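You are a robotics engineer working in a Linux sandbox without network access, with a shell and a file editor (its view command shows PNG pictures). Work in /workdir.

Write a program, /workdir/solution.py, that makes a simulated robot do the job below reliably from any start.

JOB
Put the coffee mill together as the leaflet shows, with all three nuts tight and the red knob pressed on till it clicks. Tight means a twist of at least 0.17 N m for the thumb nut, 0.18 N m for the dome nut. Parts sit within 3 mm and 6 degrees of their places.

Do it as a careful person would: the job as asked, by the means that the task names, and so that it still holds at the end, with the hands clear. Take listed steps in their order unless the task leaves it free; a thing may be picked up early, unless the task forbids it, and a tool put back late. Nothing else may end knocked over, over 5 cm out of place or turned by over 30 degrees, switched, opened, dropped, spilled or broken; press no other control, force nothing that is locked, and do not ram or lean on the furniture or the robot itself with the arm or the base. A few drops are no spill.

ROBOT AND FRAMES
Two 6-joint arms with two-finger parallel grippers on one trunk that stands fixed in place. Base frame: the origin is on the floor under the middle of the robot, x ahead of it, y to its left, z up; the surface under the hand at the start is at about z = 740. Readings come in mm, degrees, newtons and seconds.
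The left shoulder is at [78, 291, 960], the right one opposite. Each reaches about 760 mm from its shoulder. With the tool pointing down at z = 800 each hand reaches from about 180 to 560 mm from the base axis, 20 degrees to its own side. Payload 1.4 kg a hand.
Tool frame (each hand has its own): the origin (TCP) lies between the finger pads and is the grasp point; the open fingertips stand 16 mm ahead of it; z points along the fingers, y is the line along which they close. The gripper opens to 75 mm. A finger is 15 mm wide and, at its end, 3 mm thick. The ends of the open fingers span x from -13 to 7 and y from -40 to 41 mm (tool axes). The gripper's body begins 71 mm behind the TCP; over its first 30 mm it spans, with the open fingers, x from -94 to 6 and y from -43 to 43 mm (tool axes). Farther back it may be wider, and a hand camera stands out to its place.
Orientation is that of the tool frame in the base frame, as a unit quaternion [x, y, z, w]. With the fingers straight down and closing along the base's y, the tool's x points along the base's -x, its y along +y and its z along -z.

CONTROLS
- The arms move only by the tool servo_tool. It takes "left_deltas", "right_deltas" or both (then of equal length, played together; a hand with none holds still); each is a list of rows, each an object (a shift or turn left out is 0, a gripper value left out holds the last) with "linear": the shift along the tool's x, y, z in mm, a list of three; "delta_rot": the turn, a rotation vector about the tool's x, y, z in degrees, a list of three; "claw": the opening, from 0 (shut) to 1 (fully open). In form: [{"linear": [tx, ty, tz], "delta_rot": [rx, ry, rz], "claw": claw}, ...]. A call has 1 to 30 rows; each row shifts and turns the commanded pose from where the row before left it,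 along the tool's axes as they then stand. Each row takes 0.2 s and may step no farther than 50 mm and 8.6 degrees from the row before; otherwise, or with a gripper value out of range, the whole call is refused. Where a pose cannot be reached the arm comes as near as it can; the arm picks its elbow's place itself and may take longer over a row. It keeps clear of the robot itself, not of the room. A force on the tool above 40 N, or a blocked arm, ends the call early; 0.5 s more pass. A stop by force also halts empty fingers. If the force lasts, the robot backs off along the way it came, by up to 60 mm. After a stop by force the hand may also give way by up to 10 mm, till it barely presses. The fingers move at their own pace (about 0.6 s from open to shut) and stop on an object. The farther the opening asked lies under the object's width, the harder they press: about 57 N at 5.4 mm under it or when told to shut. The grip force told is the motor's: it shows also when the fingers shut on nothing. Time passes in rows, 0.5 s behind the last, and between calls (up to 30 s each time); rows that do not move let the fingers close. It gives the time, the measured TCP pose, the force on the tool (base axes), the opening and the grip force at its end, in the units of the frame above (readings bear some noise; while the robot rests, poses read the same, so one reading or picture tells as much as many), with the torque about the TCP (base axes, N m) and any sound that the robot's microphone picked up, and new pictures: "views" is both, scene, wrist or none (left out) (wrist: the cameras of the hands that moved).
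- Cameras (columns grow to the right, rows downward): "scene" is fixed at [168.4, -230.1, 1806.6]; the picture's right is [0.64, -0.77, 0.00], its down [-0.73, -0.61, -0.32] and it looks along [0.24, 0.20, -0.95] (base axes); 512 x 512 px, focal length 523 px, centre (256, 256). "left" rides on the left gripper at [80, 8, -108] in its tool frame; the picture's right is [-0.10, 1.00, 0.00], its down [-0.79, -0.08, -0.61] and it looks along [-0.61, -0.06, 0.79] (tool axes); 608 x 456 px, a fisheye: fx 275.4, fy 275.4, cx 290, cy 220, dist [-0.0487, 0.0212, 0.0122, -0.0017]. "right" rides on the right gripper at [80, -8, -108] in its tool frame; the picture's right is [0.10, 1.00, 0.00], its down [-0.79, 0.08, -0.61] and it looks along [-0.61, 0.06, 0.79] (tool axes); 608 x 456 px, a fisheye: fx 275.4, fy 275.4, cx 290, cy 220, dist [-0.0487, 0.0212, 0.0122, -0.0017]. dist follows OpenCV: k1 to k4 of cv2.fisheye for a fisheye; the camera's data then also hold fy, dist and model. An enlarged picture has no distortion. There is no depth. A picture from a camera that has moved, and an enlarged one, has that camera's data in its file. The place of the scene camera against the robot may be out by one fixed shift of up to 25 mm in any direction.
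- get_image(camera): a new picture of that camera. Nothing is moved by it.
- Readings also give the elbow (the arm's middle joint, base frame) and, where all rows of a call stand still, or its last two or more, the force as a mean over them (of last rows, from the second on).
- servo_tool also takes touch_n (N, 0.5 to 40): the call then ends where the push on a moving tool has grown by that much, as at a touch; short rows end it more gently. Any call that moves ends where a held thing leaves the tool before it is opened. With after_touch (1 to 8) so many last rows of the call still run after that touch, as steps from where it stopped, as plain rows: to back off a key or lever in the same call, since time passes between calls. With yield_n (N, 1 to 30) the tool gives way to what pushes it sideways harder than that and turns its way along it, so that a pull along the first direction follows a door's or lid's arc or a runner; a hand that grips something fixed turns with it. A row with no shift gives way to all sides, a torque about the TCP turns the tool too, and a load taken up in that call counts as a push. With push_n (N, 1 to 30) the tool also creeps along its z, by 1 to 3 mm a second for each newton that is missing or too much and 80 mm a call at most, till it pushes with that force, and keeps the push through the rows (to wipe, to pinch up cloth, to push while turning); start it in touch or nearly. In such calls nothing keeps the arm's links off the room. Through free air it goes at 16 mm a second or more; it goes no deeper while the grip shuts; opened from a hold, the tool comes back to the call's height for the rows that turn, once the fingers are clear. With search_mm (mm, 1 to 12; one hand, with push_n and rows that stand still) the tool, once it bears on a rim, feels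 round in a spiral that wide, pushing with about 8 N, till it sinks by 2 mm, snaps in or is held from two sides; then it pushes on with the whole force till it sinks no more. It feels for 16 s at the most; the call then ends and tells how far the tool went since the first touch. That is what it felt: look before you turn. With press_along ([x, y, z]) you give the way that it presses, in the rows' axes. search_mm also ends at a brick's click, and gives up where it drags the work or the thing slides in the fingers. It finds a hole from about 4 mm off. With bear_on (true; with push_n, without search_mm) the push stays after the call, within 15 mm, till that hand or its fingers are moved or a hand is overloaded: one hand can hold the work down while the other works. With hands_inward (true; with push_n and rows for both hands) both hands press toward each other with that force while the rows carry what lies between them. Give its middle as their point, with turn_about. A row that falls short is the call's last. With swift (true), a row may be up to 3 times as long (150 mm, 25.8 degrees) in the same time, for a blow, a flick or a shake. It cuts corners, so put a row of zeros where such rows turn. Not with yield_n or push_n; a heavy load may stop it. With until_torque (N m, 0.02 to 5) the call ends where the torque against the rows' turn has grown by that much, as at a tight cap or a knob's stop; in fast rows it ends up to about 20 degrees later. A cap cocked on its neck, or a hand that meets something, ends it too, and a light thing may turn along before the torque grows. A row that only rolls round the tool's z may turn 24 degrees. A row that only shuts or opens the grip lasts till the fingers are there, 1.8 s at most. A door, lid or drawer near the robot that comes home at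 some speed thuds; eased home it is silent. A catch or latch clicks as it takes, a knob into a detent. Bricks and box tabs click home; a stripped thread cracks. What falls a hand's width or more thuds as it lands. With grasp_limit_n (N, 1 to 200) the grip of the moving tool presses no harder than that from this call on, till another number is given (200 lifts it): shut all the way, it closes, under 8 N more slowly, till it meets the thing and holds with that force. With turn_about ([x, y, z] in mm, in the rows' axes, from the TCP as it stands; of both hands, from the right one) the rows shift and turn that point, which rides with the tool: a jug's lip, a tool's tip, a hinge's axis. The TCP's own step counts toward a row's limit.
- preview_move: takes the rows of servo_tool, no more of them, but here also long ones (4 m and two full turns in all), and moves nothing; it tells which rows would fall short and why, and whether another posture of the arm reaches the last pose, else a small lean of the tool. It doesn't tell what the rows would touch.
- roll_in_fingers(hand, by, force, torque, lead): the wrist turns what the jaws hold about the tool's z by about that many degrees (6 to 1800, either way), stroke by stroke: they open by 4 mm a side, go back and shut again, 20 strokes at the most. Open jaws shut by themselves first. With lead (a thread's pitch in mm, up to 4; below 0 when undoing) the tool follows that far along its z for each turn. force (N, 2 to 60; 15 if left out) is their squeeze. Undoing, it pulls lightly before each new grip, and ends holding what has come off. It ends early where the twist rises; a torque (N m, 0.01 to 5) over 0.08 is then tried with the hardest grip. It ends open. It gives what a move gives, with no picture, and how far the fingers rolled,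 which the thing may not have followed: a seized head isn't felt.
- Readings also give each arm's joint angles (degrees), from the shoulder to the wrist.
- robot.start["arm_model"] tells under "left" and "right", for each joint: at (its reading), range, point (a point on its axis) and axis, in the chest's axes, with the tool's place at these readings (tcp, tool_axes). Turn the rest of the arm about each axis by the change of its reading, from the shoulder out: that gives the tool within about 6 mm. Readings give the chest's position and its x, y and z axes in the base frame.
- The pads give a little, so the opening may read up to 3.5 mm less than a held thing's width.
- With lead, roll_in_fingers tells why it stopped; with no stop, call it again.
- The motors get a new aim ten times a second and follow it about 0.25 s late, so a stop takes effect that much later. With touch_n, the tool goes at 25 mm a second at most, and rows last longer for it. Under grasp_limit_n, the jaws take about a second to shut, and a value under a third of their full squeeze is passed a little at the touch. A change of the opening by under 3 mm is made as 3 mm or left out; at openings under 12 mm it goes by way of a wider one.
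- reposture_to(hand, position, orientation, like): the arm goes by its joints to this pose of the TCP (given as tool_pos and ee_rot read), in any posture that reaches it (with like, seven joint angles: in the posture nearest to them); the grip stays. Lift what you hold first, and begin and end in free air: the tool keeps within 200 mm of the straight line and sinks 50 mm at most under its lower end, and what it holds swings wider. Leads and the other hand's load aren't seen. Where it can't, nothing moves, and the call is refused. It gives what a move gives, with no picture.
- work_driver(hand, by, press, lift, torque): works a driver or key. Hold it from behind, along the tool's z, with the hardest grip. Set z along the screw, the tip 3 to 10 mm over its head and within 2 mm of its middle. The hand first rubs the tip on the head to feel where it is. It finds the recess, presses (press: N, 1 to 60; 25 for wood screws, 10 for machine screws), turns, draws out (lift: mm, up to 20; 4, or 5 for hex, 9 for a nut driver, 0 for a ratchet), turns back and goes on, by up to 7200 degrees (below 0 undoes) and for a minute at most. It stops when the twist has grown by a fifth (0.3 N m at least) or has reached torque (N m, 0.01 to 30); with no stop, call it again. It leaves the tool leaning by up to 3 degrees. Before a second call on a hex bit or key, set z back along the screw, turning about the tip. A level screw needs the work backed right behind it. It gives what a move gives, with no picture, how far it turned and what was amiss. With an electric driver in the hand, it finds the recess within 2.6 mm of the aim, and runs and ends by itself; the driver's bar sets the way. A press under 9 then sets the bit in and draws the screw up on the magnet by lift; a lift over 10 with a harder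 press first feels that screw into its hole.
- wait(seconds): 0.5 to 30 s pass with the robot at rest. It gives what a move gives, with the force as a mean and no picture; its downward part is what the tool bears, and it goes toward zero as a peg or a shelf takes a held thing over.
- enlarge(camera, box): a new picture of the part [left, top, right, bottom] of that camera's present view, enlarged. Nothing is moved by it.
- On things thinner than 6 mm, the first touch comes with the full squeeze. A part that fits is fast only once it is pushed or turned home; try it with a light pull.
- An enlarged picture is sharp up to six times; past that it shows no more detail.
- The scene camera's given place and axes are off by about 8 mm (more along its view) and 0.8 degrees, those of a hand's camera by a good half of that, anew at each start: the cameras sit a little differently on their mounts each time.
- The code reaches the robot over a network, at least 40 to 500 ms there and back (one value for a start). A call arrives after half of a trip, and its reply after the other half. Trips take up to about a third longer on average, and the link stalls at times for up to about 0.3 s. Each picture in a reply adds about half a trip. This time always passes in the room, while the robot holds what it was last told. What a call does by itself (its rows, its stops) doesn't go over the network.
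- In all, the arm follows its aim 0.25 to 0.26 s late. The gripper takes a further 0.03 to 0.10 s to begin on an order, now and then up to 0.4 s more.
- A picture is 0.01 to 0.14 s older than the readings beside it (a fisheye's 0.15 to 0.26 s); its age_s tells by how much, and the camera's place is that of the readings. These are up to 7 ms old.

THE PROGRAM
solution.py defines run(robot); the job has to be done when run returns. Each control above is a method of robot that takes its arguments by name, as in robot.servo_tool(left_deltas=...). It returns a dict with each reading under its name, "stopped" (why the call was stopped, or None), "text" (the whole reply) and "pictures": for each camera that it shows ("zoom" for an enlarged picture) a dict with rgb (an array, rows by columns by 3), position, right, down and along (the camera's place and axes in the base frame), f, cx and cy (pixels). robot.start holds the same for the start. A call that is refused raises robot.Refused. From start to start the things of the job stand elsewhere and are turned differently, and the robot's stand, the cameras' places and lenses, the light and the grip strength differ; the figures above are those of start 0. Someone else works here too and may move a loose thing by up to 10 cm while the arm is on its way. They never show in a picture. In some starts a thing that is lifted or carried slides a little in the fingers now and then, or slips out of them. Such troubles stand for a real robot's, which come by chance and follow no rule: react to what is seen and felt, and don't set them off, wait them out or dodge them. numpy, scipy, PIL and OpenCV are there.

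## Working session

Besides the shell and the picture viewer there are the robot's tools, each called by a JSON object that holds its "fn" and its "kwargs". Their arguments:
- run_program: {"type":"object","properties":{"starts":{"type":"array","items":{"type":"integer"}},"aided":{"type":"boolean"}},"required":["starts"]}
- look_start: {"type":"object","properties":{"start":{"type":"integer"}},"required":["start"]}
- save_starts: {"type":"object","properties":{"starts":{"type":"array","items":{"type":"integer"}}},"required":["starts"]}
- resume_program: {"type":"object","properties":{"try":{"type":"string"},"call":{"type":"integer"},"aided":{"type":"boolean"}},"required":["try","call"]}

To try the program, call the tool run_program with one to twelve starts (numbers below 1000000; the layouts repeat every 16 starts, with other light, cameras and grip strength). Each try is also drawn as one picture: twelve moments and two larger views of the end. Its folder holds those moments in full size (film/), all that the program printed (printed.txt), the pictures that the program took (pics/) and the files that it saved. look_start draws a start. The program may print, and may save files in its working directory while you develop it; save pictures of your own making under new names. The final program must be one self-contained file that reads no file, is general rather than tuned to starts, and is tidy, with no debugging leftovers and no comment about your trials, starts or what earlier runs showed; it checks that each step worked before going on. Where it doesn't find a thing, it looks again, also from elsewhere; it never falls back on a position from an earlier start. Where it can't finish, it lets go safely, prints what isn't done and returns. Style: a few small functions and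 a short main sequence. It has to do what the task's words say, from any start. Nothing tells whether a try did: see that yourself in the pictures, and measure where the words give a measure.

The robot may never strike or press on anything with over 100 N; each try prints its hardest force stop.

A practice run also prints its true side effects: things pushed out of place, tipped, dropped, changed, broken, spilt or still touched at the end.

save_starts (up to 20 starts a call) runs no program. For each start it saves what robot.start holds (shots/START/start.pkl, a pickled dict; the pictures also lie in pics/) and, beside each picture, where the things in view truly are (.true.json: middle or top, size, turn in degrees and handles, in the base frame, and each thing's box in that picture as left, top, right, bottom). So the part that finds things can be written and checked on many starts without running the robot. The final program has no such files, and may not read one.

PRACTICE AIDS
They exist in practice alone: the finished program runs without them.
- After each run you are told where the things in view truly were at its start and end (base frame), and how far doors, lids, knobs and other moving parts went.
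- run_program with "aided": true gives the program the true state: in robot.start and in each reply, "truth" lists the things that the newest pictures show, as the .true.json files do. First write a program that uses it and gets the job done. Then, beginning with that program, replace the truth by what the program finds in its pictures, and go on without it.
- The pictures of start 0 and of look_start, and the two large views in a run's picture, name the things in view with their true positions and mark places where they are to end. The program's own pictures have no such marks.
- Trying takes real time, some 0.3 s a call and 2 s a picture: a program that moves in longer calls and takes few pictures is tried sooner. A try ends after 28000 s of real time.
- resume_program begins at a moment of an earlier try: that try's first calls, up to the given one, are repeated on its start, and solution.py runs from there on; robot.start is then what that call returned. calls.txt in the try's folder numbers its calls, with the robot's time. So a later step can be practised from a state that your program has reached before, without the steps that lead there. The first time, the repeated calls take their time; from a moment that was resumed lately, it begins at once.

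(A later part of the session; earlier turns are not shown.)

```bash
cd /workdir; cat src/e_calibration.py src/f_world.py src/g_survey.py src/h_finding.py
```

```text
# ---------------------------------------------------------------- calibration on the case

CASE = SHAPES["case"]
FREE = within(25, 6)


class Calibration:
    """A Kalman filter over both arms' errors and the case's place on the mat."""

    def __init__(self, arms, case):
        self.arms = arms
        self.state = np.r_[USUAL_ERRORS, USUAL_ERRORS, case[:2, 3], heading(case[:3, 0])]
        self.spread = np.diag(np.r_[ERROR_SPREAD, ERROR_SPREAD, 30, 30, 5] ** 2.0)
        self.publish()

    def publish(self):
        for k, arm in enumerate(self.arms):
            arm.errors = self.state[30 * k:30 * k + 30]
        self.pose = on_mat(*self.state[60:])

    def correct(self, view):
        """Puts an earlier picture's camera where it is now known to have been."""
        camera = view.arm.camera(view.joints, view.flank)
        view.screens, view.camera = [planes @ view.camera @ inv(camera) for planes in view.screens], camera

    def search(self, view):
        """Looks for the case in a picture, as far round as the filter is unsure, and learns from it."""
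        self.correct(view)
        first = 30 * self.arms.index(view.arm)
        guesses = [view.camera @ inv(view.arm.camera(view.joints, view.flank, state[first:first + 30])) @ on_mat(*state[60:])
                   for state in np.random.default_rng(0).multivariate_normal(self.state, 2 * self.spread, 60)]
        pose = seek(view, CASE, guesses, 40, FREE, tries=6, slack=2.5)[0]
        pose, found, information = fit([view], CASE, pose, FREE, 2)
        log("sighting", view.arm.side, found, untwist(inv(self.pose) @ pose))
        return [(view, self.learn(view, pose, information))] if found > 0.6 else []

    def learn(self, view, case, information):
        """Takes in a sighting of the case; gives where it is seen by the corrected camera."""
        middle, seen = frame(CASE.middle()), inv(view.camera) @ case
        used = np.r_[np.arange(30) + 30 * self.arms.index(view.arm), 60, 61, 62]

        def miss(x):
            camera = view.arm.camera(view.joints, view.flank, x[:30]) @ twist(x[33:])
            return untwist(inv(camera @ seen @ middle) @ on_mat(*x[30:33]) @ middle)

        state = self.state
        for _ in range(2):
            x = np.r_[state[used], np.zeros(6)]
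            rates, rows = slopes(miss, x), np.zeros((6, 63))
            rows[:, used] = rates[:, :33]
            noise = inv(information) + rates[:, 33:] @ inv(within(0.5, 0.17)) @ rates[:, 33:].T
            surprise = miss(x) + rows @ (self.state - state)
            expected = rows @ self.spread @ rows.T + noise
            expected += noise * max(0, surprise @ inv(expected) @ surprise / 15 - 1)
            gain = self.spread @ rows.T @ inv(expected)
            state = self.state - gain @ surprise
        self.state, self.spread = state, self.spread - gain @ rows @ self.spread
        self.publish()
        self.correct(view)
        return view.camera @ seen
# ---------------------------------------------------------------- the things, and moving among them

class Thing:
    """A shape that lies on the mat, or rides on a hand or on the case."""

    def __init__(self, kind, pose, shape=None):
        self.kind, self.shape, self.carrier, self.local = kind, shape or SHAPES[kind], None, pose
        self.reach, self.centre = self.shape.radius(), self.shape.middle()
        self.seat, self.fitted, self.astray = None, False, False

    @property
    def pose(self):
        return self.local if self.carrier is None else self.carrier.pose @ self.local

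    def put(self, pose, carrier=None):
        self.carrier, self.local = carrier, pose if carrier is None else inv(carrier.pose) @ pose

    def mounted(self):
        return isinstance(self.carrier, Thing)

    def middle(self):
        return apply(self.pose, self.centre)

    def skin(self):
        return apply(self.pose, self.shape.skin)

    def solids(self):
        return self.shape.placed(self.pose)

    def gap(self, points):
        """Roughly the least distance of the points from it, up to 40 mm."""
        points = apply(inv(self.pose), points)
        near = points[(abs(points - self.centre) < self.shape.skin.max(0) - self.centre + 40).all(1)]
        return min(gap(near, self.shape.solids), 40) if len(near) else 40


def bearing(arm, place):
    return heading(place[:2] - shoulder(arm.side)[:2])


def lookout(arm, inward=-20, distance=240):
    """A high posture, turned toward the middle by so many degrees; by default out of the way."""
    yaw = -SIDES[arm.side] * inward
    place = apply(frame(shoulder(arm.side), (0, 0, yaw)), (distance, 0, 80))
    return inverse(arm.side, pointing(place, yaw, 10))


def raised(arm, joints, height):
    """The posture with the tool so much higher, drawn back as far as that needs."""
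    pose = forward(arm.side, joints)
    inward = unit((shoulder(arm.side) - pose[:3, 3]) * [1, 1, 0])
    height = min(height, max(0, 1080 - pose[2, 3]))
    for back in range(0, 200 if height else 0, 10):
        higher = inverse(arm.side, frame(inward * back + [0, 0, height]) @ pose)
        if leeway(higher) > 2:
            return higher
    return joints


class Bench:
    """Knows where everything is and moves the arms clear of it."""

    def __init__(self, arms, case):
        self.arms, self.case, self.trunk = arms, Thing("case", case), Thing("trunk", np.eye(4), TRUNK)
        self.things, self.bounds, self.reserved = [self.case, self.trunk], None, np.zeros(GRID.shape[:2], bool)
        self.last_seen = self.case.middle()

    def named(self, kind):
        return [thing for thing in self.things if thing.kind == kind]

    def loose(self):
        return [thing for thing in self.things if thing.kind in KIT and thing.carrier is None]

    def carried(self, carrier):
        return [thing for thing in self.things if thing.carrier is carrier]

    def inside(self, margin):
        """The cells that lie on the mat by this margin."""
        return (abs(GRID[..., :2] - self.bounds.mean(0)) < np.ptp(self.bounds, axis=0) / 2 - margin).all(2)

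    def other(self, arm):
        return self.arms[1 - self.arms.index(arm)]

    def solids(self, but=()):
        return [planes for thing in self.things if thing not in but for planes in thing.solids()]

    def room(self, points, but=()):
        """The least distance of the points from the things and from a hand that holds the work."""
        things = self.things + [arm.body() for arm in self.arms if arm.busy]
        return min(thing.gap(points) for thing in things if thing not in but)

    def route(self, arm, goal):
        """A joint path over whatever is in the way."""
        load, routes = self.carried(arm), []
        skin = np.vstack([arm.body().shape.skin] + [apply(thing.local, thing.shape.skin) for thing in load])
        for height in (0, 30, 60, 100, 150, 200):
            stops = [arm.joints, raised(arm, arm.joints, height), raised(arm, goal, height), goal]
            path = [joints for a, b in zip(stops, stops[1:]) if norm(b - a) > 0.01 for joints in swing(a, b)] or [goal]
            hands = np.array([arm.hand(joints) for joints in [arm.joints] + path])
            room = np.array([min(self.room(points, load), points[:, 2].min() - MAT, arm.off_trunk(joints, round(arm.width)))
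                             for joints, points in zip([arm.joints] + path, (apply(hand, skin) for hand in hands))])
            wanted = np.minimum(*(room[end] - 1 + 0.15 * norm(hands[:, :3, 3] - hands[end, :3, 3], axis=1) for end in (0, -1)))
            routes.append(((room - wanted.clip(None, 20)).min(), path, room.min()))
            if routes[-1][0] > 0:
                break
        log("route", arm.side, len(routes), max(routes, key=lambda route: route[0])[2])
        return max(routes, key=lambda route: route[0])[1]

    def park(self, arm):
        arm.haven = None
        if abs(arm.joints - lookout(arm)).max() > 6:
            arm.follow(self.route(arm, lookout(arm)))

    def travel(self, arm, goal):
        """Takes a hand through free air to a pose or to joint angles, with the other one out of the way."""
        goal = arm.solve(goal) if goal.ndim == 2 else goal
        if leeway(goal) < 0:
            raise Failed(f"the {arm.side} arm can't reach there")
        if not self.other(arm).busy:
            self.park(self.other(arm))
        arm.bound_for, arm.haven = arm.hand(goal), None
        arm.follow(self.route(arm, goal))
        arm.haven = arm.pose

    def watch(self, place, radius, but=(), aside=0):
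        """Takes a camera to where it sees a place, if it can from so far aside, and gives its picture."""
        points = place + np.array([(0, 0, 25), (25, 0, 5), (-25, 0, 5), (0, 25, 5), (0, -25, 5), (0, 0, 60)])
        options, solids = [], self.solids(but)
        for arm, by, (tilt, away) in product(self.arms, (0, -40, 40), ((0, 160), (15, 165), (30, 185), (45, 225), (55, 330))):
            pose = pointing(place, bearing(arm, place) + by, tilt) @ shift(z=-away)
            if not arm.busy and leeway(inverse(arm.side, pose)) > 0 and leeway(arm.solve(pose)) > 3:
                seen = 1 - hidden(points, apply(pose, arm.mount[:3, 3]), solids).mean()
                room = min(self.room(apply(pose, gripper(OPEN).skin)), arm.off_trunk(arm.solve(pose), OPEN) + 10)
                options.append((seen - tilt / 200 - abs(abs(by) - aside) / 400 - norm(arm.pose[:3, 3] - place) / 2000
                                - max(0, 25 - room), arm, pose))
        if not options:
            raise Failed("no camera gets there")
        _, arm, pose = max(options, key=lambda option: option[0])
        self.travel(arm, pose)
        return arm.look(place + (0, 0, 20), radius)
# ---------------------------------------------------------------- finding the case

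def spot_case(views):
    """Searches wide pictures for the case; a quarter turn is left open."""
    guesses = [on_mat(x, y, yaw) for x in (300, 430, 560) for y in (-170, 0, 170) for yaw in range(0, 90, 10)]
    return max((seek(view, CASE, guesses, 85, within(15, 3), tries=6, slack=3.5) for view in views),
               key=lambda result: result[1])[0]


def see_case(view, guess, others=(), shape=CASE):
    """Fits the case near a rough guess."""
    middle = frame(apply(guess, CASE.middle()))
    sight = unit(middle[:3, 3] - view.camera[:3, 3])
    guesses = [middle @ frame(sight * depth, sight * roll) @ inv(middle) @ guess
               for roll in (-5, -2.5, 0, 2.5, 5) for depth in (-14, 0, 14)]
    pose = seek(view, shape, guesses, 45, FREE, others, tries=4, slack=2)[0]
    return fit([view], shape, pose, FREE, 2, others)


def facing(sightings):
    """By how many quarter turns the case was taken wrongly, judged by its studs, slots and front."""
    def score(view, case):
        _, pixels, normals = view.edges(FRONT, case, CASE.placed(case))
        miss, clear = view.match(pixels, normals, 2) if len(pixels) else np.zeros((2, 0))
        return fit([view], CASE, case, FREE, 0.5)[1] + (clear * (abs(miss) < 2) - 0.45).sum() / len(FRONT.points)

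    return max((0, 90, 180, 270), key=lambda yaw: sum(score(view, case @ turn(z=yaw)) for view, case in sightings))


def case_views(arm, calibration):
    """Looks at the case from all round, as far as the arm reaches."""
    sightings = []
    for aside, tilt in ((0, 35), (0, 52), (-40, 40), (-45, 22), (-85, 22), (0, 15), (45, 22), (85, 22), (40, 40)):
        middle = apply(calibration.pose, (0, 0, 65))
        pose = pointing(middle, bearing(arm, middle) + aside, tilt) @ shift(z=-190)
        if leeway(arm.solve(pose)) > 4 and gap(apply(pose, gripper(OPEN).skin), TRUNK.solids) > 25:
            arm.follow(swing(arm.joints, arm.solve(pose)))
            sightings += calibration.search(arm.look(middle, 135))
    return sightings


def calibrate(arms):
    """Finds the arms' errors; gives the case's pose."""
    views, sightings = [], []
    for arm in arms:
        arm.follow(swing(arm.joints, lookout(arm)))
    for arm in arms:
        arm.follow(swing(arm.joints, lookout(arm, 35, 330)))
        views.append(arm.look())
        arm.follow(swing(arm.joints, lookout(arm)))
    calibration = Calibration(arms, spot_case(views))
    for view in views:
        calibration.search(view)
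    for arm in arms:
        sightings += case_views(arm, calibration)
        arm.follow(swing(arm.joints, lookout(arm)))
    if len(sightings) < 4 or len({view.arm for view, _ in sightings}) < 2:
        raise Failed("the case was not found")
    right_way = turn(z=facing(sightings))
    fits = [(view, *see_case(view, case @ right_way)) for view, case in sightings]
    calibration = Calibration(arms, calibration.pose @ right_way)
    for view, case, found, information in fits:
        if found > 0.88 * np.median([fitted[2] for fitted in fits if fitted[0].arm is view.arm]):
            calibration.learn(view, case, information)
    return calibration.pose
# ---------------------------------------------------------------- what lies where

POSTS = ((0, 330), (35, 330), (70, 330), (40, 200))
CELL = 2.5
GRID = np.dstack(np.meshgrid(np.arange(120, 820, CELL), np.arange(-600, 600, CELL), [MAT + 3], indexing="ij"))
# kind: half the width of its footprint, its tint against the mat's, the leans at which it can rest
LOOKS = {
    "drawer": (46, (-0.3, 0.13), (0, 90, -90, 180)), "hopper": (29, (-0.45, 0.18), (0, 77, 180)),
    "crank": (10, (-0.14, -0.16), (0, 90, -90, 180)), "lid": (33, (-0.7, 0.32), (0, 148, 180)),
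    "ring burr": (20, (-0.04, -0.07), (0, 90, 180)), "spindle": (14, (-0.08, -0.01), (0, 96)),
    "knob": (13, (-1.07, -0.04), (78, 0, 180)), "collar": (16, (-0.13, -0.14), (0, 90)),
    "thumb nut": (12, (-0.35, 0.63), (0, 90, 180)), "dome nut": (12, (-0.08, -0.05), (0, 90, 165)),
    "bush": (9, (-0.15, -0.07), (0, 90, 180)), "block": (30, (-0.35, 0.25), (0,)),
}
PERIODS = {"drawer": 360, "crank": 360, "hopper": 180, "ring burr": 180, "block": 90}


def disc(diameter):
    return cv2.getStructuringElement(cv2.MORPH_ELLIPSE, (int(diameter) | 1,) * 2)


def depth_of(mask):
    """How far each cell lies inside a mask, in mm."""
    return CELL * cv2.distanceTransform(mask.astype(np.uint8), cv2.DIST_L2, 5)


def cells(points):
    index = np.round((points[..., :2] - GRID[0, 0, :2]) / CELL).astype(int).clip(0, np.array(GRID.shape[:2]) - 1)
    return index[..., 0], index[..., 1]


def footprint(clouds, margin=0):
    """The cells within a margin of the ground that these clouds of points span."""
    mask = np.zeros(GRID.shape[:2], np.uint8)
    for points in clouds:
        cv2.fillConvexPoly(mask, cv2.convexHull(np.column_stack(cells(points)[::-1]).astype(np.int32)), 1)
    return depth_of(mask == 0) <= margin


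def ground_tint(views, zone):
    """The commonest tint in a zone."""
    tints = np.vstack([view.tints(GRID[zone][::7]) for view in views])
    some = tints[::len(tints) // 200 + 1]
    return some[(norm(some[:, None] - some, axis=2) < 0.04).sum(0).argmax()]


def looks_bare(view, ground):
    """The cells where a picture shows nothing but smooth ground of this tint."""
    slope = np.hypot(*(cv2.Sobel(view.vivid.mean(2), -1, *way) for way in ((1, 0), (0, 1))))
    bare = ((norm(tint(view.vivid) - ground, axis=2) < 0.075) & (slope < 0.19)).astype(np.uint8)
    bare = cv2.morphologyEx(bare, cv2.MORPH_OPEN, disc(11 if view.dist is None else 5))
    return cv2.remap(bare, view.project(GRID).astype(np.float32), None, cv2.INTER_NEAREST) > 0


def bare_votes(bench, views):
    """In how many of the pictures each cell shows the bare mat."""
    around = abs(norm(GRID - bench.case.pose[:3, 3], axis=2) - 150) < 40
    for arm in bench.arms:
        arm.mat_tint = ground_tint([view for view in views if view.arm is arm], around)
    return np.sum([looks_bare(view, view.arm.mat_tint) for view in views], 0, np.uint8)


def leaflet(bare):
    """The leaning sheet behind which no mat shows."""
    options = []
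    for yaw in range(-30, 31, 2):
        points = apply(turn(z=-yaw), GRID[bare & (depth_of(bare) < 4)])
        for y in range(-600, 600, 5):
            front = np.sort(points[abs(points[:, 1] - y) < 205, 0])[-8:-7]
            options += [turn(z=yaw) @ shift(x, y, MAT) for x in front]
    sides = np.percentile(GRID[bare][:, 1], (3, 97)) + (150, -150)
    pose = min((pose for pose in options if sides[0] < pose[1, 3] < sides[1]), key=lambda pose: pose[0, 3])
    return Thing("leaflet", pose, Shape().solid([(x, y, z) for x, z in ((0, 0), (-4, 8), (130, 268), (195, 0))
                                                 for y in (-215, 215)]))


def note_surroundings(bench, views, bare):
    """Notes the mat's bounds, the leaflet, the trunk's edge and that things may lie beside the mat."""
    rows, columns = (np.flatnonzero(bare.sum(axis) > 25)[[0, -1]] for axis in (1, 0))
    bench.bounds = GRID[rows, columns, :2]
    kerb = Shape().block((100, 800), (-150, 150), (0, 50))
    bench.things += [leaflet(bare), Thing("kerb", on_mat(0, bench.bounds[1, 1] + 165), kerb)]
    bench.trunk.put(max((fit(views, SLAB_EDGE, shift(x), within((9, 0.1, 0.1), 0.01), 4) for x in range(-30, 31, 10)),
                        key=lambda result: result[1])[0])
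    log("surroundings", bench.bounds.ravel(), bench.things[-2].pose[:2, 3], bench.trunk.pose[0, 3])


def spots(taken, zone):
    """The widest places of the footprints."""
    depth = cv2.GaussianBlur(depth_of(cv2.morphologyEx(taken.astype(np.uint8), cv2.MORPH_CLOSE, disc(3))), (0, 0), 1)
    peaks = zone & (depth >= cv2.dilate(depth, disc(9))) & (depth > 6) & (depth < 65)
    found = []
    for half, x, y in sorted(zip(depth[peaks], *GRID[peaks].T[:2]), reverse=True):
        if all(np.hypot(x - place[0], y - place[1]) > max(size, 15) for place, size in found):
            found.append((np.array([x, y, MAT]), half))
    return [place for place, _ in found]


def resting(kind, place, yaw=0, tip=0):
    """The pose of a part that lies with its middle over a place, tipped by so much."""
    pose = turn(z=yaw) @ turn(x=tip) @ frame(-SHAPES[kind].middle())
    return frame(place) @ shift(z=-apply(pose, SHAPES[kind].skin)[:, 2].min()) @ pose


def guesses(kind, place, tip):
    period = PERIODS.get(kind, 360 if tip % 180 else 1)
    step = np.clip(400 / SHAPES[kind].radius(), 6, 20) if period > 1 else 1
    return [resting(kind, place, yaw, tip) for yaw in np.arange(0, period, step)]


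def lying(pose):
    """What is known of a thing that lies on a level surface: its height and its lean."""
    return within((15, 15, 1.5), (0.6, 0.6, 20), inv(pose))


def slid(view, shape, guess, reach, slack, others):
    """Sweeps a guess over the picture, keeping its height."""
    score, pose = view.sweep(shape, guess, reach, slack, others)
    sight = apply(pose, shape.middle()) - view.camera[:3, 3]
    return score, frame(sight / sight[2] * (guess[2, 3] - pose[2, 3])) @ pose


def likeness(view, kind, pose, others):
    """How well the colours inside a part's outline suit it."""
    shape, eye = SHAPES[kind], view.camera[:3, 3]
    points = apply(pose, shape.middle() + 0.9 * (shape.skin - shape.middle()))
    tints = view.tints(points[~hidden(points, eye, others + view.screens)]) - view.arm.mat_tint
    if len(tints) < 0.3 * len(points):
        return -1
    return -0.8 * max(0, norm(np.median(tints, axis=0) - LOOKS[kind][1]) - 0.12)


def fit_lying(view, shape, guess, reach, others):
    """Fits a lying part near a guess; gives its pose and the share of its edges that were found."""
    swept = guess
    for _ in range(3):
        swept = slid(view, shape, swept, reach, 0.8, others)[1]
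    return max((fit([view], shape, pose, lying(pose), 1.2, others)[:2] for pose in (swept, guess)), key=lambda result: result[1])


def recognise(view, place, kind, tips, reach, others):
    """Fits a kind of part near a place; gives the best score and the thing."""
    shape, results = SHAPES[kind], []
    reach = max(reach, shape.radius() - LOOKS[kind][0] + 10)
    for tip in tips:
        swept = sorted((slid(view, shape, guess, reach, 1.5, others) for guess in guesses(kind, place, tip)),
                       key=lambda result: -result[0])
        for _, pose in swept[:4]:
            pose, found = fit_lying(view, shape, fit([view], shape, pose, lying(pose), 2.5, others)[0], 14, others)
            results.append((found + likeness(view, kind, pose, others) - 0.04 * (tip != tips[0]), Thing(kind, pose)))
    return max(results, key=lambda result: result[0])


def missing(bench):
    return {kind for kind in LOOKS if len(bench.named(kind)) < max(1, KIT.count(kind))}


def inspect(bench, place, reach, tipped):
    """Looks closely at a place, twice if in doubt, and notes the missing thing that lies there."""
    kerbs, kinds, scores = bench.named("kerb"), missing(bench), []
    for aside, radius, reach in ((0, 70 + reach, reach), (40, 75, 10)):
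        view, others = bench.watch(place, radius, aside=aside), bench.solids(kerbs)
        sightings = [recognise(view, place, kind, LOOKS[kind][2][:3 * tipped + 1], reach, others) for kind in kinds]
        sightings = [(score, thing) for score, thing in sightings
                     if bench.room((thing.skin() + thing.middle()) / 2, kerbs) > 0 and score > 0.45]
        if not sightings:
            return
        score, thing = max(sightings, key=lambda sighting: sighting[0])
        log("inspected", thing, view, thing.pose, score, others, place)
        if score > (1.2 - scores[0] if scores else 0.75):
            log("found", thing.kind, score, thing.middle(), lean(thing.pose))
            return bench.things.append(thing)
        kinds, scores = [thing.kind for _, thing in sightings], [score]
        place = np.r_[thing.middle()[:2], place[2]]


def hiding_places(bench, unknown, near):
    """Where a part may be that shows no footprint of its own, the nearest places first."""
    share = cv2.blur((unknown & bench.inside((0, -150))).astype(np.float32), (21, 21))[20::20, ::20]
    places = [place - (0, 0, 3) for place in GRID[20::20, ::20][share > 0.1] if bench.room(place[None], bench.named("kerb")) > 6]
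    places += [*apply(bench.case.pose, [(45, -45, TOP), (-45, 45, TOP)])]
    return sorted(places, key=lambda place: norm(place[:2] - near[:2]) + 2 * abs(place[1] - place[1].clip(*bench.bounds[:, 1])))


def survey(bench, near=None):
    """Looks over the whole mat, and finds the parts that are not known or not where they were."""
    views = []
    for arm, post in product(bench.arms, POSTS):
        bench.travel(arm, lookout(arm, *post))
        views.append(arm.look())
    votes = bare_votes(bench, views)
    bare = votes > 0
    if bench.bounds is None:
        note_surroundings(bench, views, bare)
    for part in bench.loose():
        if bare[cells(part.skin())].mean() > 0.7:
            bench.things.remove(part)

    def unknown(clear, margin):
        return ~clear & ~footprint([thing.skin() for thing in bench.things if thing.kind in SHAPES], margin)

    def search(places, reach, tipped):
        for place in places:
            if missing(bench) - ({"block"} if tipped else set()) and bench.room(place[None] + (0, 0, 2), bench.named("kerb")) > 6:
                inspect(bench, place, reach, tipped)

    for clear, margin in ((bare, 4), (votes > 0.35 * cv2.dilate(votes, disc(15)), 25)):
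        places = spots(unknown(clear, margin), bench.inside(5))
        search(sorted(places, key=lambda place: place[1] > bench.case.pose[1, 3]), 25, near is not None)
    search(hiding_places(bench, unknown(bare, 4), bench.case.middle() if near is None else near)[:30], 40, True)
```

```bash
cd /workdir; cat src/i_handling.py src/j_fitting.py
```

```text
# ---------------------------------------------------------------- taking hold and letting go

ROUND, ALONG, ACROSS = range(0, 360, 15), (0, 180), (90, 270)
# kind: where it is pinched, how far the fingertips go past that, its width there, the hand's headings on it
GRIPS = {
    "case": [((0, y, 96), 4, 45, ALONG) for y in (-44.3, 44.3)] + [((x, 0, 96), 4, 45, ACROSS) for x in (-44.3, 44.3)],
    "drawer": [((x, -3.8, 38), 8, 8, ALONG) for x in (-20, 20)] + [((x, 48, 31), 8, 5, ACROSS) for x in (-40.6, 40.6)]
    + [((0, 103, 31), 8, 5, ALONG)],
    "spindle": [((0, 0, 66), 8, 10, ROUND)], "ring burr": [((0, 0, 18), 3.5, 42, ROUND)],
    "hopper": [((0, 0, 40), 7, 66, ROUND)], "thumb nut": [((0, 0, 8.7), 4.7, 24, ROUND)],
    "bush": [((0, 0, 19), 6, 21, ROUND)], "lid": [((0, 0, 9.5), 4, 30, ROUND)],
    "collar": [((0, 0, 4.5), 3, 34, ROUND)],
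    "crank": [((0, 0, 6), 4, 22, (0, 160, 180, 200))] + [((x, 0, 4), 3, 12, ALONG) for x in (30, 58)],
    "dome nut": [((0, 0, 5), 3.5, 26, ROUND)], "knob": [((0, 0, 27), 9, 28, ROUND)],
}
WEIGHTS = {"case": 8.5, "drawer": 1.0, "hopper": 0.7, "spindle": 0.5, "crank": 0.4}
TILTS = (0, 8, 16, 24, 32, 40, 48, -8, -16)
TIPPING_TILTS = (-36, -30, -24, 42, 48, 54)
SPARE, SPINDLE_TIP = 14, 192


class Lost(Failed):
    """A part is not where it should be."""

    def __init__(self, part, why):
        super().__init__(f"the {part.kind} {why}")
        part.astray = True


def pinching(place, yaw, tilt):
    """The tool pose whose fingertips reach down to a place."""
    forward_by = np.clip(tilt / 10, -3.5, 3.5)
    corner = (6.5 - abs(forward_by)) * abs(np.sin(np.radians(tilt)))
    return above(pointing(place, yaw, tilt) @ shift(-forward_by, 0, -16), corner)


def upright(pose):
    return lean(pose) < 20


def slant(hand):
    """How far the fingers are from pointing down."""
    return 180 - lean(hand)


def hover(part):
    """The way up from a part to where the fingers are clear of it and of the spindle."""
    on_spindle = part.mounted() and norm(part.local[:2, 3]) < 20
    return np.array([0, 0, 70 if part.kind == "spindle" else max(40, (SPINDLE_TIP + 12 - part.local[2, 3]) * on_spindle)])


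class Grip:
    """A hand's pose on a part."""

    def __init__(self, arm, pose, width):
        self.arm, self.pose, self.width = arm, pose, width
        self.opening = min(OPEN, width + SPARE)

    def ease(self, bench, pose, way, but):
        """How well the open hand gets to the part at a pose, coming along a way; at 0 it can't."""
        hands = [frame(way * share) @ pose @ self.pose for share in (0, 0.4, 1)]
        if any(leeway(inverse(self.arm.side, above(hand, -15))) < -10 for hand in hands[::2]):
            return 0
        skin = gripper(self.opening).skin
        height = apply(hands[0], skin)[:, 2] - MAT - np.where(skin[:, 2] < -20, 6, -4)
        if height.min() < 0:
            return 0
        postures = [self.arm.solve(hand) for hand in hands[::2]]
        spare = min(map(leeway, postures)) - 2
        if spare < 0:
            return 0
        room = min([bench.room(apply(hand, skin), but) for hand in hands]
                   + [self.arm.off_trunk(joints, self.opening) for joints in postures]) - 2
        failures = sum(norm(untwist(inv(shunned) @ hands[-1])) < 25 for shunned in self.arm.shunned)
        return np.clip(min(spare / 12, room / 6, height.min() / 4), 0, 1) ** 0.5 * (1 - slant(hands[0]) / 100) / (1 + failures)


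def grips(bench, part, pose, tilts=TILTS):
    """The grips that a part's own shape leaves free when it lies at a pose."""
    floor = apply(pose, part.shape.skin)[:, 2].min() + 1.5
    for site, depth, width, yaws in GRIPS[part.kind]:
        place = apply(pose, site) - (0, 0, depth)
        place[2] = max(place[2], floor)
        along, yaws = (pose[:3, 0], yaws) if abs(pose[2, 2]) > 0.7 else (pose[:3, 2], ALONG)
        skin = gripper(min(OPEN, width + SPARE)).skin
        for yaw, tilt in product(yaws, tilts):
            hand = inv(pose) @ pinching(place, heading(along) + yaw, tilt)
            if part.kind == "case" or gap(apply(hand, skin[skin[:, 2] > -60]), part.shape.solids) > 1:
                yield from (Grip(arm, hand, width) for arm in bench.arms)


def rated(bench, part, pose, candidates):
    """The grips that serve at a pose, the easiest first."""
    pairs = [(grip.ease(bench, pose, hover(part), [part, *bench.carried(part)]), grip) for grip in candidates]
    return sorted((pair for pair in pairs if pair[0] > 0), key=lambda pair: -pair[0])


def choose(bench, part, pairs, goals, way):
    """The best of the rated grips that also serves at one of the goals, and that goal."""
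    best, plan = 0, None
    for ease, grip in pairs:
        for goal in sorted(goals, key=lambda goal: abs(wrap(heading((goal @ grip.pose)[:3, 1]) - 90
                                                            - bearing(grip.arm, goal[:3, 3])))):
            if ease > best + 0.03:
                both = min(ease, grip.ease(bench, goal, way, [part, *bench.carried(part)]))
                if both > best + 0.03 * (plan is not None):
                    best, plan = both, (grip, goal)
    return plan


def free_places(bench, part, toward):
    """Places on the mat with room for a part, those handy for the arms and near a point first."""
    taken = footprint([thing.skin() for thing in bench.things if thing not in (part, bench.trunk)]) | bench.reserved
    room = depth_of(~taken & bench.inside(0) & (GRID[..., 0] > bench.trunk.pose[0, 3] + 170)) - LOOKS[part.kind][0]
    reach = np.minimum(*(norm(GRID[..., :2] - shoulder(side)[:2], axis=2) for side in SIDES))
    cost = (0.2 * norm(GRID[..., :2] - toward[:2], axis=2) + 2 * (45 - room).clip(0) + 1.5 * (reach - 400).clip(0)
            + 1.5 * (270 - reach).clip(0) + (250 - GRID[..., 0]).clip(0) + 999 * (room < 12))
    for _ in range(16):
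        place = GRID.reshape(-1, 3)[cost.argmin()] - (0, 0, 3)
        cost[norm(GRID - place, axis=2) < 35] = np.inf
        yield place


def placings(bench, part, stance, place):
    """The poses with this stance over a place in which a part touches nothing."""
    stance = frame(-apply(stance, part.centre)) @ stance
    stance = shift(z=-apply(stance, part.shape.skin)[:, 2].min()) @ stance
    poses = [frame(place, (0, 0, yaw)) @ stance for yaw in range(0, 360, 20)]
    clouds = (apply(pose, part.shape.skin) for pose in poses)
    return [pose for pose, points in zip(poses, clouds)
            if bench.room(points, [part]) > 12 and not bench.reserved[cells(points)].any()]


def level(pose):
    """The pose with its small lean taken out."""
    return frame(pose[:3, 3], (0, 0, heading(pose[:3, 0]))) if upright(pose) else pose


def shifting(bench, part, toward, suits=lambda pose: True):
    """A plan to set a part down elsewhere, as it lies, at a pose that suits."""
    if part.carrier in bench.arms:
        pairs = [(1, Grip(part.carrier, inv(part.local), round(part.carrier.width)))]
    else:
        pairs = rated(bench, part, part.pose, grips(bench, part, part.pose))
    for place in free_places(bench, part, toward) if pairs else ():
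        goals = placings(bench, part, level(part.pose), place)
        while plan := choose(bench, part, pairs, goals, hover(part)):
            if suits(plan[1]):
                return plan
            goals = [goal for goal in goals if goal is not plan[1] and (part.kind in PERIODS or not upright(goal))]


def righting(bench, part, pose):
    """A plan to tip a part from a pose toward upright: from upside down onto its side, from there onto its foot."""
    wanted = 0 if lean(pose) < 135 else 90
    pairs = rated(bench, part, pose, grips(bench, part, pose, TIPPING_TILTS))
    for place, (ease, grip) in product(list(free_places(bench, part, pose[:3, 3]))[:5], pairs[:8]):
        tipped = (frame(turn=(pose @ grip.pose)[:3, 1] * way * (lean(pose) - wanted)) @ pose for way in (1, -1))
        for stance in (stance for stance in tipped if abs(lean(stance) - wanted) < 15):
            plan = choose(bench, part, [(ease, grip)], placings(bench, part, level(stance), place), hover(part))
            if plan:
                return plan


def see_mill(bench, view):
    """Takes the mill to be where this picture shows it."""
    parts = [part for part in bench.named("spindle") + bench.named("hopper") if part.fitted][-1:]
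    mill, others = Shape().add(CASE), bench.solids([bench.case, *parts])
    for part in parts:
        mill.add(part.shape, part.local)
    pose, found = refit(view, mill, bench.case.pose, within(4, (0.7, 0.7, 3)), 10, others)
    if found < 0.6:
        pose, found = max((pose, found), see_case(view, bench.case.pose, others, mill)[:2], key=lambda result: result[1])
    log("refit", Thing("mill", bench.case.pose, mill), view, pose, found, others)
    if found < 0.45:
        raise Lost(bench.case, "is not where it was")
    bench.case.put(pose)


def see_held(bench, view, part):
    """Measures how a part sits in the fingers, where it may have slid or turned; tells whether it was seen."""
    arm, others = part.carrier, bench.solids([part])
    if arm.width < 3:
        raise Lost(part, "has left the fingers")
    pose, found = refit(view, part.shape, part.pose, within(2, (1.5, 1.5, 3)), 8, others)
    if found < 0.8:
        slips = [arm.pose @ frame((0, 0, z), (0, pitch, roll)) @ part.local
                 for z, pitch, roll in product((-3, 0, 3, 6, 10), range(-24, 25, 8), (-10, 0, 10))]
        slipped, score, _ = seek(view, part.shape, slips, 10, within(3, 3), others, 6, 1.2)
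        log("slipped", part, view, slipped, score, others)
        if score > found + 0.08:
            pose, found = slipped, score
    log("refit", part, view, pose, found, others)
    if found > 0.4:
        part.put(pose, arm)
    return found > 0.4


def locate(bench, arm, part, reach):
    """Looks at a part before the fingers and notes where it lies."""
    if part.mounted():
        return part.seat.see(arm.look(part.middle(), part.reach + 60), 3)
    view, others = arm.look(part.middle(), part.reach + reach + 8), bench.solids([part, *bench.named("kerb")])
    if part is bench.case:
        return see_mill(bench, view)
    pose, found = fit_lying(view, part.shape, part.pose, reach, others)
    log("locate", part, view, pose, found, others)
    if found + likeness(view, part.kind, pose, others) < 0.5:
        raise Lost(part, "is not where it was")
    part.put(pose)


def approach(bench, part, grip):
    """Brings the open fingers round a part."""
    arm, clear = grip.arm, hover(part)[2]

    def hand(height):
        return above(part.pose @ grip.pose, height)

    arm.jaws(grip.opening)
    bench.travel(arm, hand(clear))
    arm.resync()
    locate(bench, arm, part, 12)
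    arm.move(hand(clear), 2.5)
    arm.move(hand(3))
    locate(bench, arm, part, 5)
    arm.settle(hand(0), 1.2)


def take(bench, part, grip):
    """Takes hold of a part."""
    arm = grip.arm
    approach(bench, part, grip)
    arm.jaws(0)
    log("shut", part.kind, arm.width, untwist(inv(part.pose @ grip.pose) @ arm.pose))
    if not grip.width - 6 < arm.width < grip.width + 3:
        arm.jaws(grip.opening)
        raise Lost(part, "was missed by the fingers")
    part.put(part.pose, arm)
    arm.load = (apply(part.local, part.centre), WEIGHTS.get(part.kind, 0))


def pick_up(bench, part, grip):
    arm, height = grip.arm, hover(part)[2] if part.mounted() else 20
    take(bench, part, grip)
    arm.move(above(arm.pose, height))
    see_held(bench, arm.look(part.middle(), part.reach + 15), part)


def let_go(arm, part, way, carrier=None):
    pose, arm.load = part.pose, NO_LOAD
    arm.relax()
    arm.jaws(min(OPEN, arm.width + SPARE))
    part.put(pose, carrier)
    arm.move(frame(way) @ arm.pose)


def set_down(bench, part, goal):
    """Stands a held part on the mat."""
    arm, part.seat = part.carrier, None
    bench.travel(arm, above(goal @ inv(part.local), 25))
    see_held(bench, arm.look(part.middle(), part.reach + 15), part)
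    arm.move(above(goal @ inv(part.local), 4))
    arm.settle(above(goal @ inv(part.local), 4), 1.5, part.local[:3, 3], (0.3, 0.3, 0.7, 1, 1, 0.1))
    arm.move(above(goal @ inv(part.local), -2))
    let_go(arm, part, hover(part))
    part.put(goal)
    locate(bench, arm, part, 12)


def carry(bench, part, plan):
    """Picks a part up, unless it is held, and sets it down as planned."""
    if plan is None:
        raise Failed(f"no grip serves for the {part.kind}")
    grip, goal = plan
    log("carry", part.kind, grip.arm.side, slant(part.pose @ grip.pose), slant(goal @ grip.pose), goal[:3, 3], lean(goal))
    if part.carrier is not grip.arm:
        pick_up(bench, part, grip)
    set_down(bench, part, goal)


def fetch(bench, part, goals, way, usable):
    """Picks a part up by a grip that serves at one of the goals, shifting or righting it first if need be."""
    def direct(pose):
        tilts = TILTS if upright(pose) else TIPPING_TILTS
        return choose(bench, part, rated(bench, part, pose, filter(usable, grips(bench, part, pose, tilts))), goals, way)

    def onward(pose):
        return direct(pose) or not upright(pose) and righting(bench, part, pose)

    for _ in range(6):
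        plan = direct(part.pose)
        if plan:
            log("fetch", part.kind, plan[0].arm.side, slant(part.pose @ plan[0].pose))
            pick_up(bench, part, plan[0])
            return plan[1]
        toward = goals[0][:3, 3]
        carry(bench, part, onward(part.pose) or shifting(bench, part, toward, onward) or shifting(bench, part, toward))
    raise Failed(f"the {part.kind} can't be got hold of the right way")
# ---------------------------------------------------------------- fitting the parts

# kind: what it is fitted to, its seat's height on that, the heights over the seat at which it meets something,
# how much its turn matters
SEATS = {
    "drawer": ("case", 13.8, [105.6], 0.8), "spindle": ("case", 79, [11], 0), "ring burr": ("case", 90, [10], 0.4),
    "hopper": ("case", 100, [60, 12], 1), "thumb nut": ("case", 102.5, [9.5], 0),
    "bush": ("spindle", 54.5, [58.5], 0), "lid": ("spindle", 68, [14], 0), "collar": ("spindle", 82, [31], 0),
    "crank": ("spindle", 93, [20], 0.25), "dome nut": ("spindle", 104.6, [8.4], 0), "knob": ("crank", 8.2, [17.4], 0),
}
DRAWER_LEFT_OUT = 46


def see_base(bench, view, base):
    """Measures how the spindle leans and is turned, or where the crank points."""
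    holds = hinged(base.shape, (0, 0, 10 * (base.kind == "spindle")), within(0.3, (0.6, 0.6, 8)))
    others = bench.solids([base])
    pose, found, _ = fit([view], base.shape, base.pose, holds, 1.0, others)
    if base.kind == "crank" and found < 0.7:
        swung = [base.pose @ turn(z=yaw) for yaw in np.arange(0, 360, 1.5)]
        guess = max(swung, key=lambda pose: view.sweep(base.shape, pose, 0, 1.5, others)[0])
        pose, found = max((pose, found), fit([view], base.shape, guess, holds, 2.0, others)[:2], key=lambda result: result[1])
    log("base", base, view, pose, found, others)
    if found > 0.4:
        base.put(pose, bench.case)
    elif base.kind == "crank":
        raise Failed("the crank is not to be seen")


class Seat:
    """The place on the mill where a part belongs."""

    def __init__(self, bench, part, place):
        base, level, self.entries, self.keyed = SEATS[part.kind]
        self.bench, self.part, self.base = bench, part, bench.named(base)[0]
        self.local, self.axis = shift(*place, level), turn(x=90 * (part.kind == "drawer"))
        self.clear = 12 + self.entries[0]
        if part.kind != "spindle" and not any(place):
            self.clear = 12 + SPINDLE_TIP + MAT - self.pose()[2, 3]

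    def pose(self, height=0, x=0, y=0, yaw=0):
        """The part's pose so far from the seat."""
        return self.base.pose @ self.local @ self.axis @ frame((x, y, height), (0, 0, yaw)) @ inv(self.axis)

    def miss(self):
        return untwist(inv(self.pose() @ self.axis) @ self.part.pose @ self.axis)

    def reached(self):
        """Tells whether the part was last seen on the seat."""
        miss = self.miss()
        return self.part.mounted() and norm(miss[:3]) < 2.8 and norm(miss[3:5]) < 5

    def see(self, view, span):
        """Finds the part on its way to the seat, within a span of where it was."""
        part, bench, miss = self.part, self.bench, self.miss()
        see_mill(bench, view)
        if self.base is not bench.case and not part.fitted:
            see_base(bench, view, self.base)
        holds = hinged(part.shape, (0, 0, 0), within((0.7, 0.7, 3), (2, 2, 5), self.axis))
        others, was = bench.solids([part]), np.clip(miss[2], 0, self.clear)
        guesses = [self.pose(height, yaw=miss[5]) for height in np.arange(max(0, was - span), min(was + span, self.clear), 2)]
        pose, found, _ = max((fit([view], part.shape, guess, holds, 1.5, others) for guess in guesses),
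                             key=lambda result: result[1])
        log("mounted", part, view, pose, found, others, untwist(inv(self.pose()) @ pose))
        if found < 0.6:
            raise Lost(part, "is not on the mill")
        part.put(pose, self.base if part.kind == "knob" else bench.case)

    def watch(self, span):
        """Takes a camera to the seat and looks for the part there."""
        place = apply(self.pose(), self.part.centre * (self.part.kind != "drawer"))
        self.see(self.bench.watch(place, 95, self.bench.carried(self.bench.case)), span)


class Fitting:
    """Brings a part to its seat, by pictures that show them both."""

    def __init__(self, bench, part, yaws, place=(0, 0), usable=lambda grip: slant(grip.pose) < 50):
        """Fetches the part and holds it before the seat at this place, turned by one of the yaws."""
        seat, short = Seat(bench, part, place), DRAWER_LEFT_OUT * (part.kind == "drawer")
        goals, before = [seat.pose(short, yaw=yaw) for yaw in yaws], seat.pose()
        goal = fetch(bench, part, goals, (before @ seat.axis)[:3, 2] * (seat.clear - short), usable)
        seat.local = seat.local @ turn(z=heading((inv(before) @ goal)[:3, 0]))
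        self.bench, self.part, self.arm, self.seat, part.seat = bench, part, part.carrier, seat, seat
        self.nose, self.weights = np.zeros(3), (1, 1, 0.3, 0.25, 0.25, 0.02 + seat.keyed)
        if part.kind == "drawer":
            self.nose, self.weights = np.array([0, seat.entries[0], 0]), (1, 1, 1, 0.6, 0.6, seat.keyed)
        bench.travel(self.arm, self.hand(seat.clear))
        self.look()
        self.arm.settle(self.hand(seat.clear), 2)

    def hand(self, *offset):
        """The hand's pose that has the part so far from its seat."""
        return self.seat.pose(*offset) @ inv(self.part.local)

    def height(self):
        return self.seat.miss()[2]

    def look(self):
        view = self.arm.look(apply(self.part.pose, self.nose * 0.6), 80 + 0.4 * norm(self.nose))
        see_mill(self.bench, view)
        if self.seat.base is not self.bench.case:
            see_base(self.bench, view, self.seat.base)
        if not see_held(self.bench, view, self.part):
            raise Failed(f"the {self.part.kind} is not in the fingers as it was")
        log("miss", self.seat.miss())

    def aim(self, height, tolerance):
        for _ in range(3):
            self.arm.settle(self.hand(height), tolerance, apply(self.part.local, self.nose), self.weights)
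            self.look()
            if norm(self.arm.way(self.hand(height), apply(self.part.local, self.nose), self.weights)) < 1.5 * tolerance:
                break

    def lower(self, height, enough, radii=(0.8, 1.6, 2.4)):
        """Goes in toward a height, and feels round if the part catches; tells whether it got far enough."""
        self.arm.move(self.hand(height))
        for radius in radii:
            log("lower", height, self.seat.miss())
            if self.height() < enough:
                return True
            self.arm.follow([self.arm.solve(self.hand(height, radius * np.cos(a), radius * np.sin(a)))
                             for a in np.radians(range(0, 405, 45))] + [self.arm.solve(self.hand(height))])
        log("lower", height, self.seat.miss())
        return self.height() < enough

    def enter(self, entry, depth=7):
        for _ in range(3):
            self.arm.move(self.hand(entry + 4))
            self.aim(entry + 3, 0.6)
            if self.lower(entry - depth, entry - depth / 2):
                return
        raise Failed(f"the {self.part.kind} does not go in")

    def slide(self, height):
        """Slides the part on till it is so far from its seat; tells whether it got there."""
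        while self.height() > height + 16 and self.lower(self.height() - 14, self.height() - 10):
            pass
        return self.lower(height - 2, height + 2.5)

    def leave(self):
        """Lets go, draws the fingers clear and looks where the part is."""
        tips = apply(self.arm.pose, (0, 0, 16))[2] - MAT
        over_spindle = norm(self.arm.pose[:2, 3] - self.bench.case.pose[:2, 3]) < 40
        let_go(self.arm, self.part, (0, 0, max(25, (SPINDLE_TIP + 12 - tips) * over_spindle)), self.bench.case)
        self.seat.see(self.arm.look(self.part.middle(), 40 + max(45, self.part.reach)), 15)


def seated(part):
    return part.seat is not None and part.seat.reached()


def mount(bench, part, yaws=ROUND):
    """Slides a part down to its seat."""
    if not seated(part):
        fitting = Fitting(bench, part, yaws)
        for entry in fitting.seat.entries:
            fitting.enter(entry)
        fitting.slide(0)
        fitting.leave()
    if not seated(part):
        raise Failed(f"the {part.kind} is not on its seat")
    part.local = level(part.local) if part.kind == "hopper" else part.local
```

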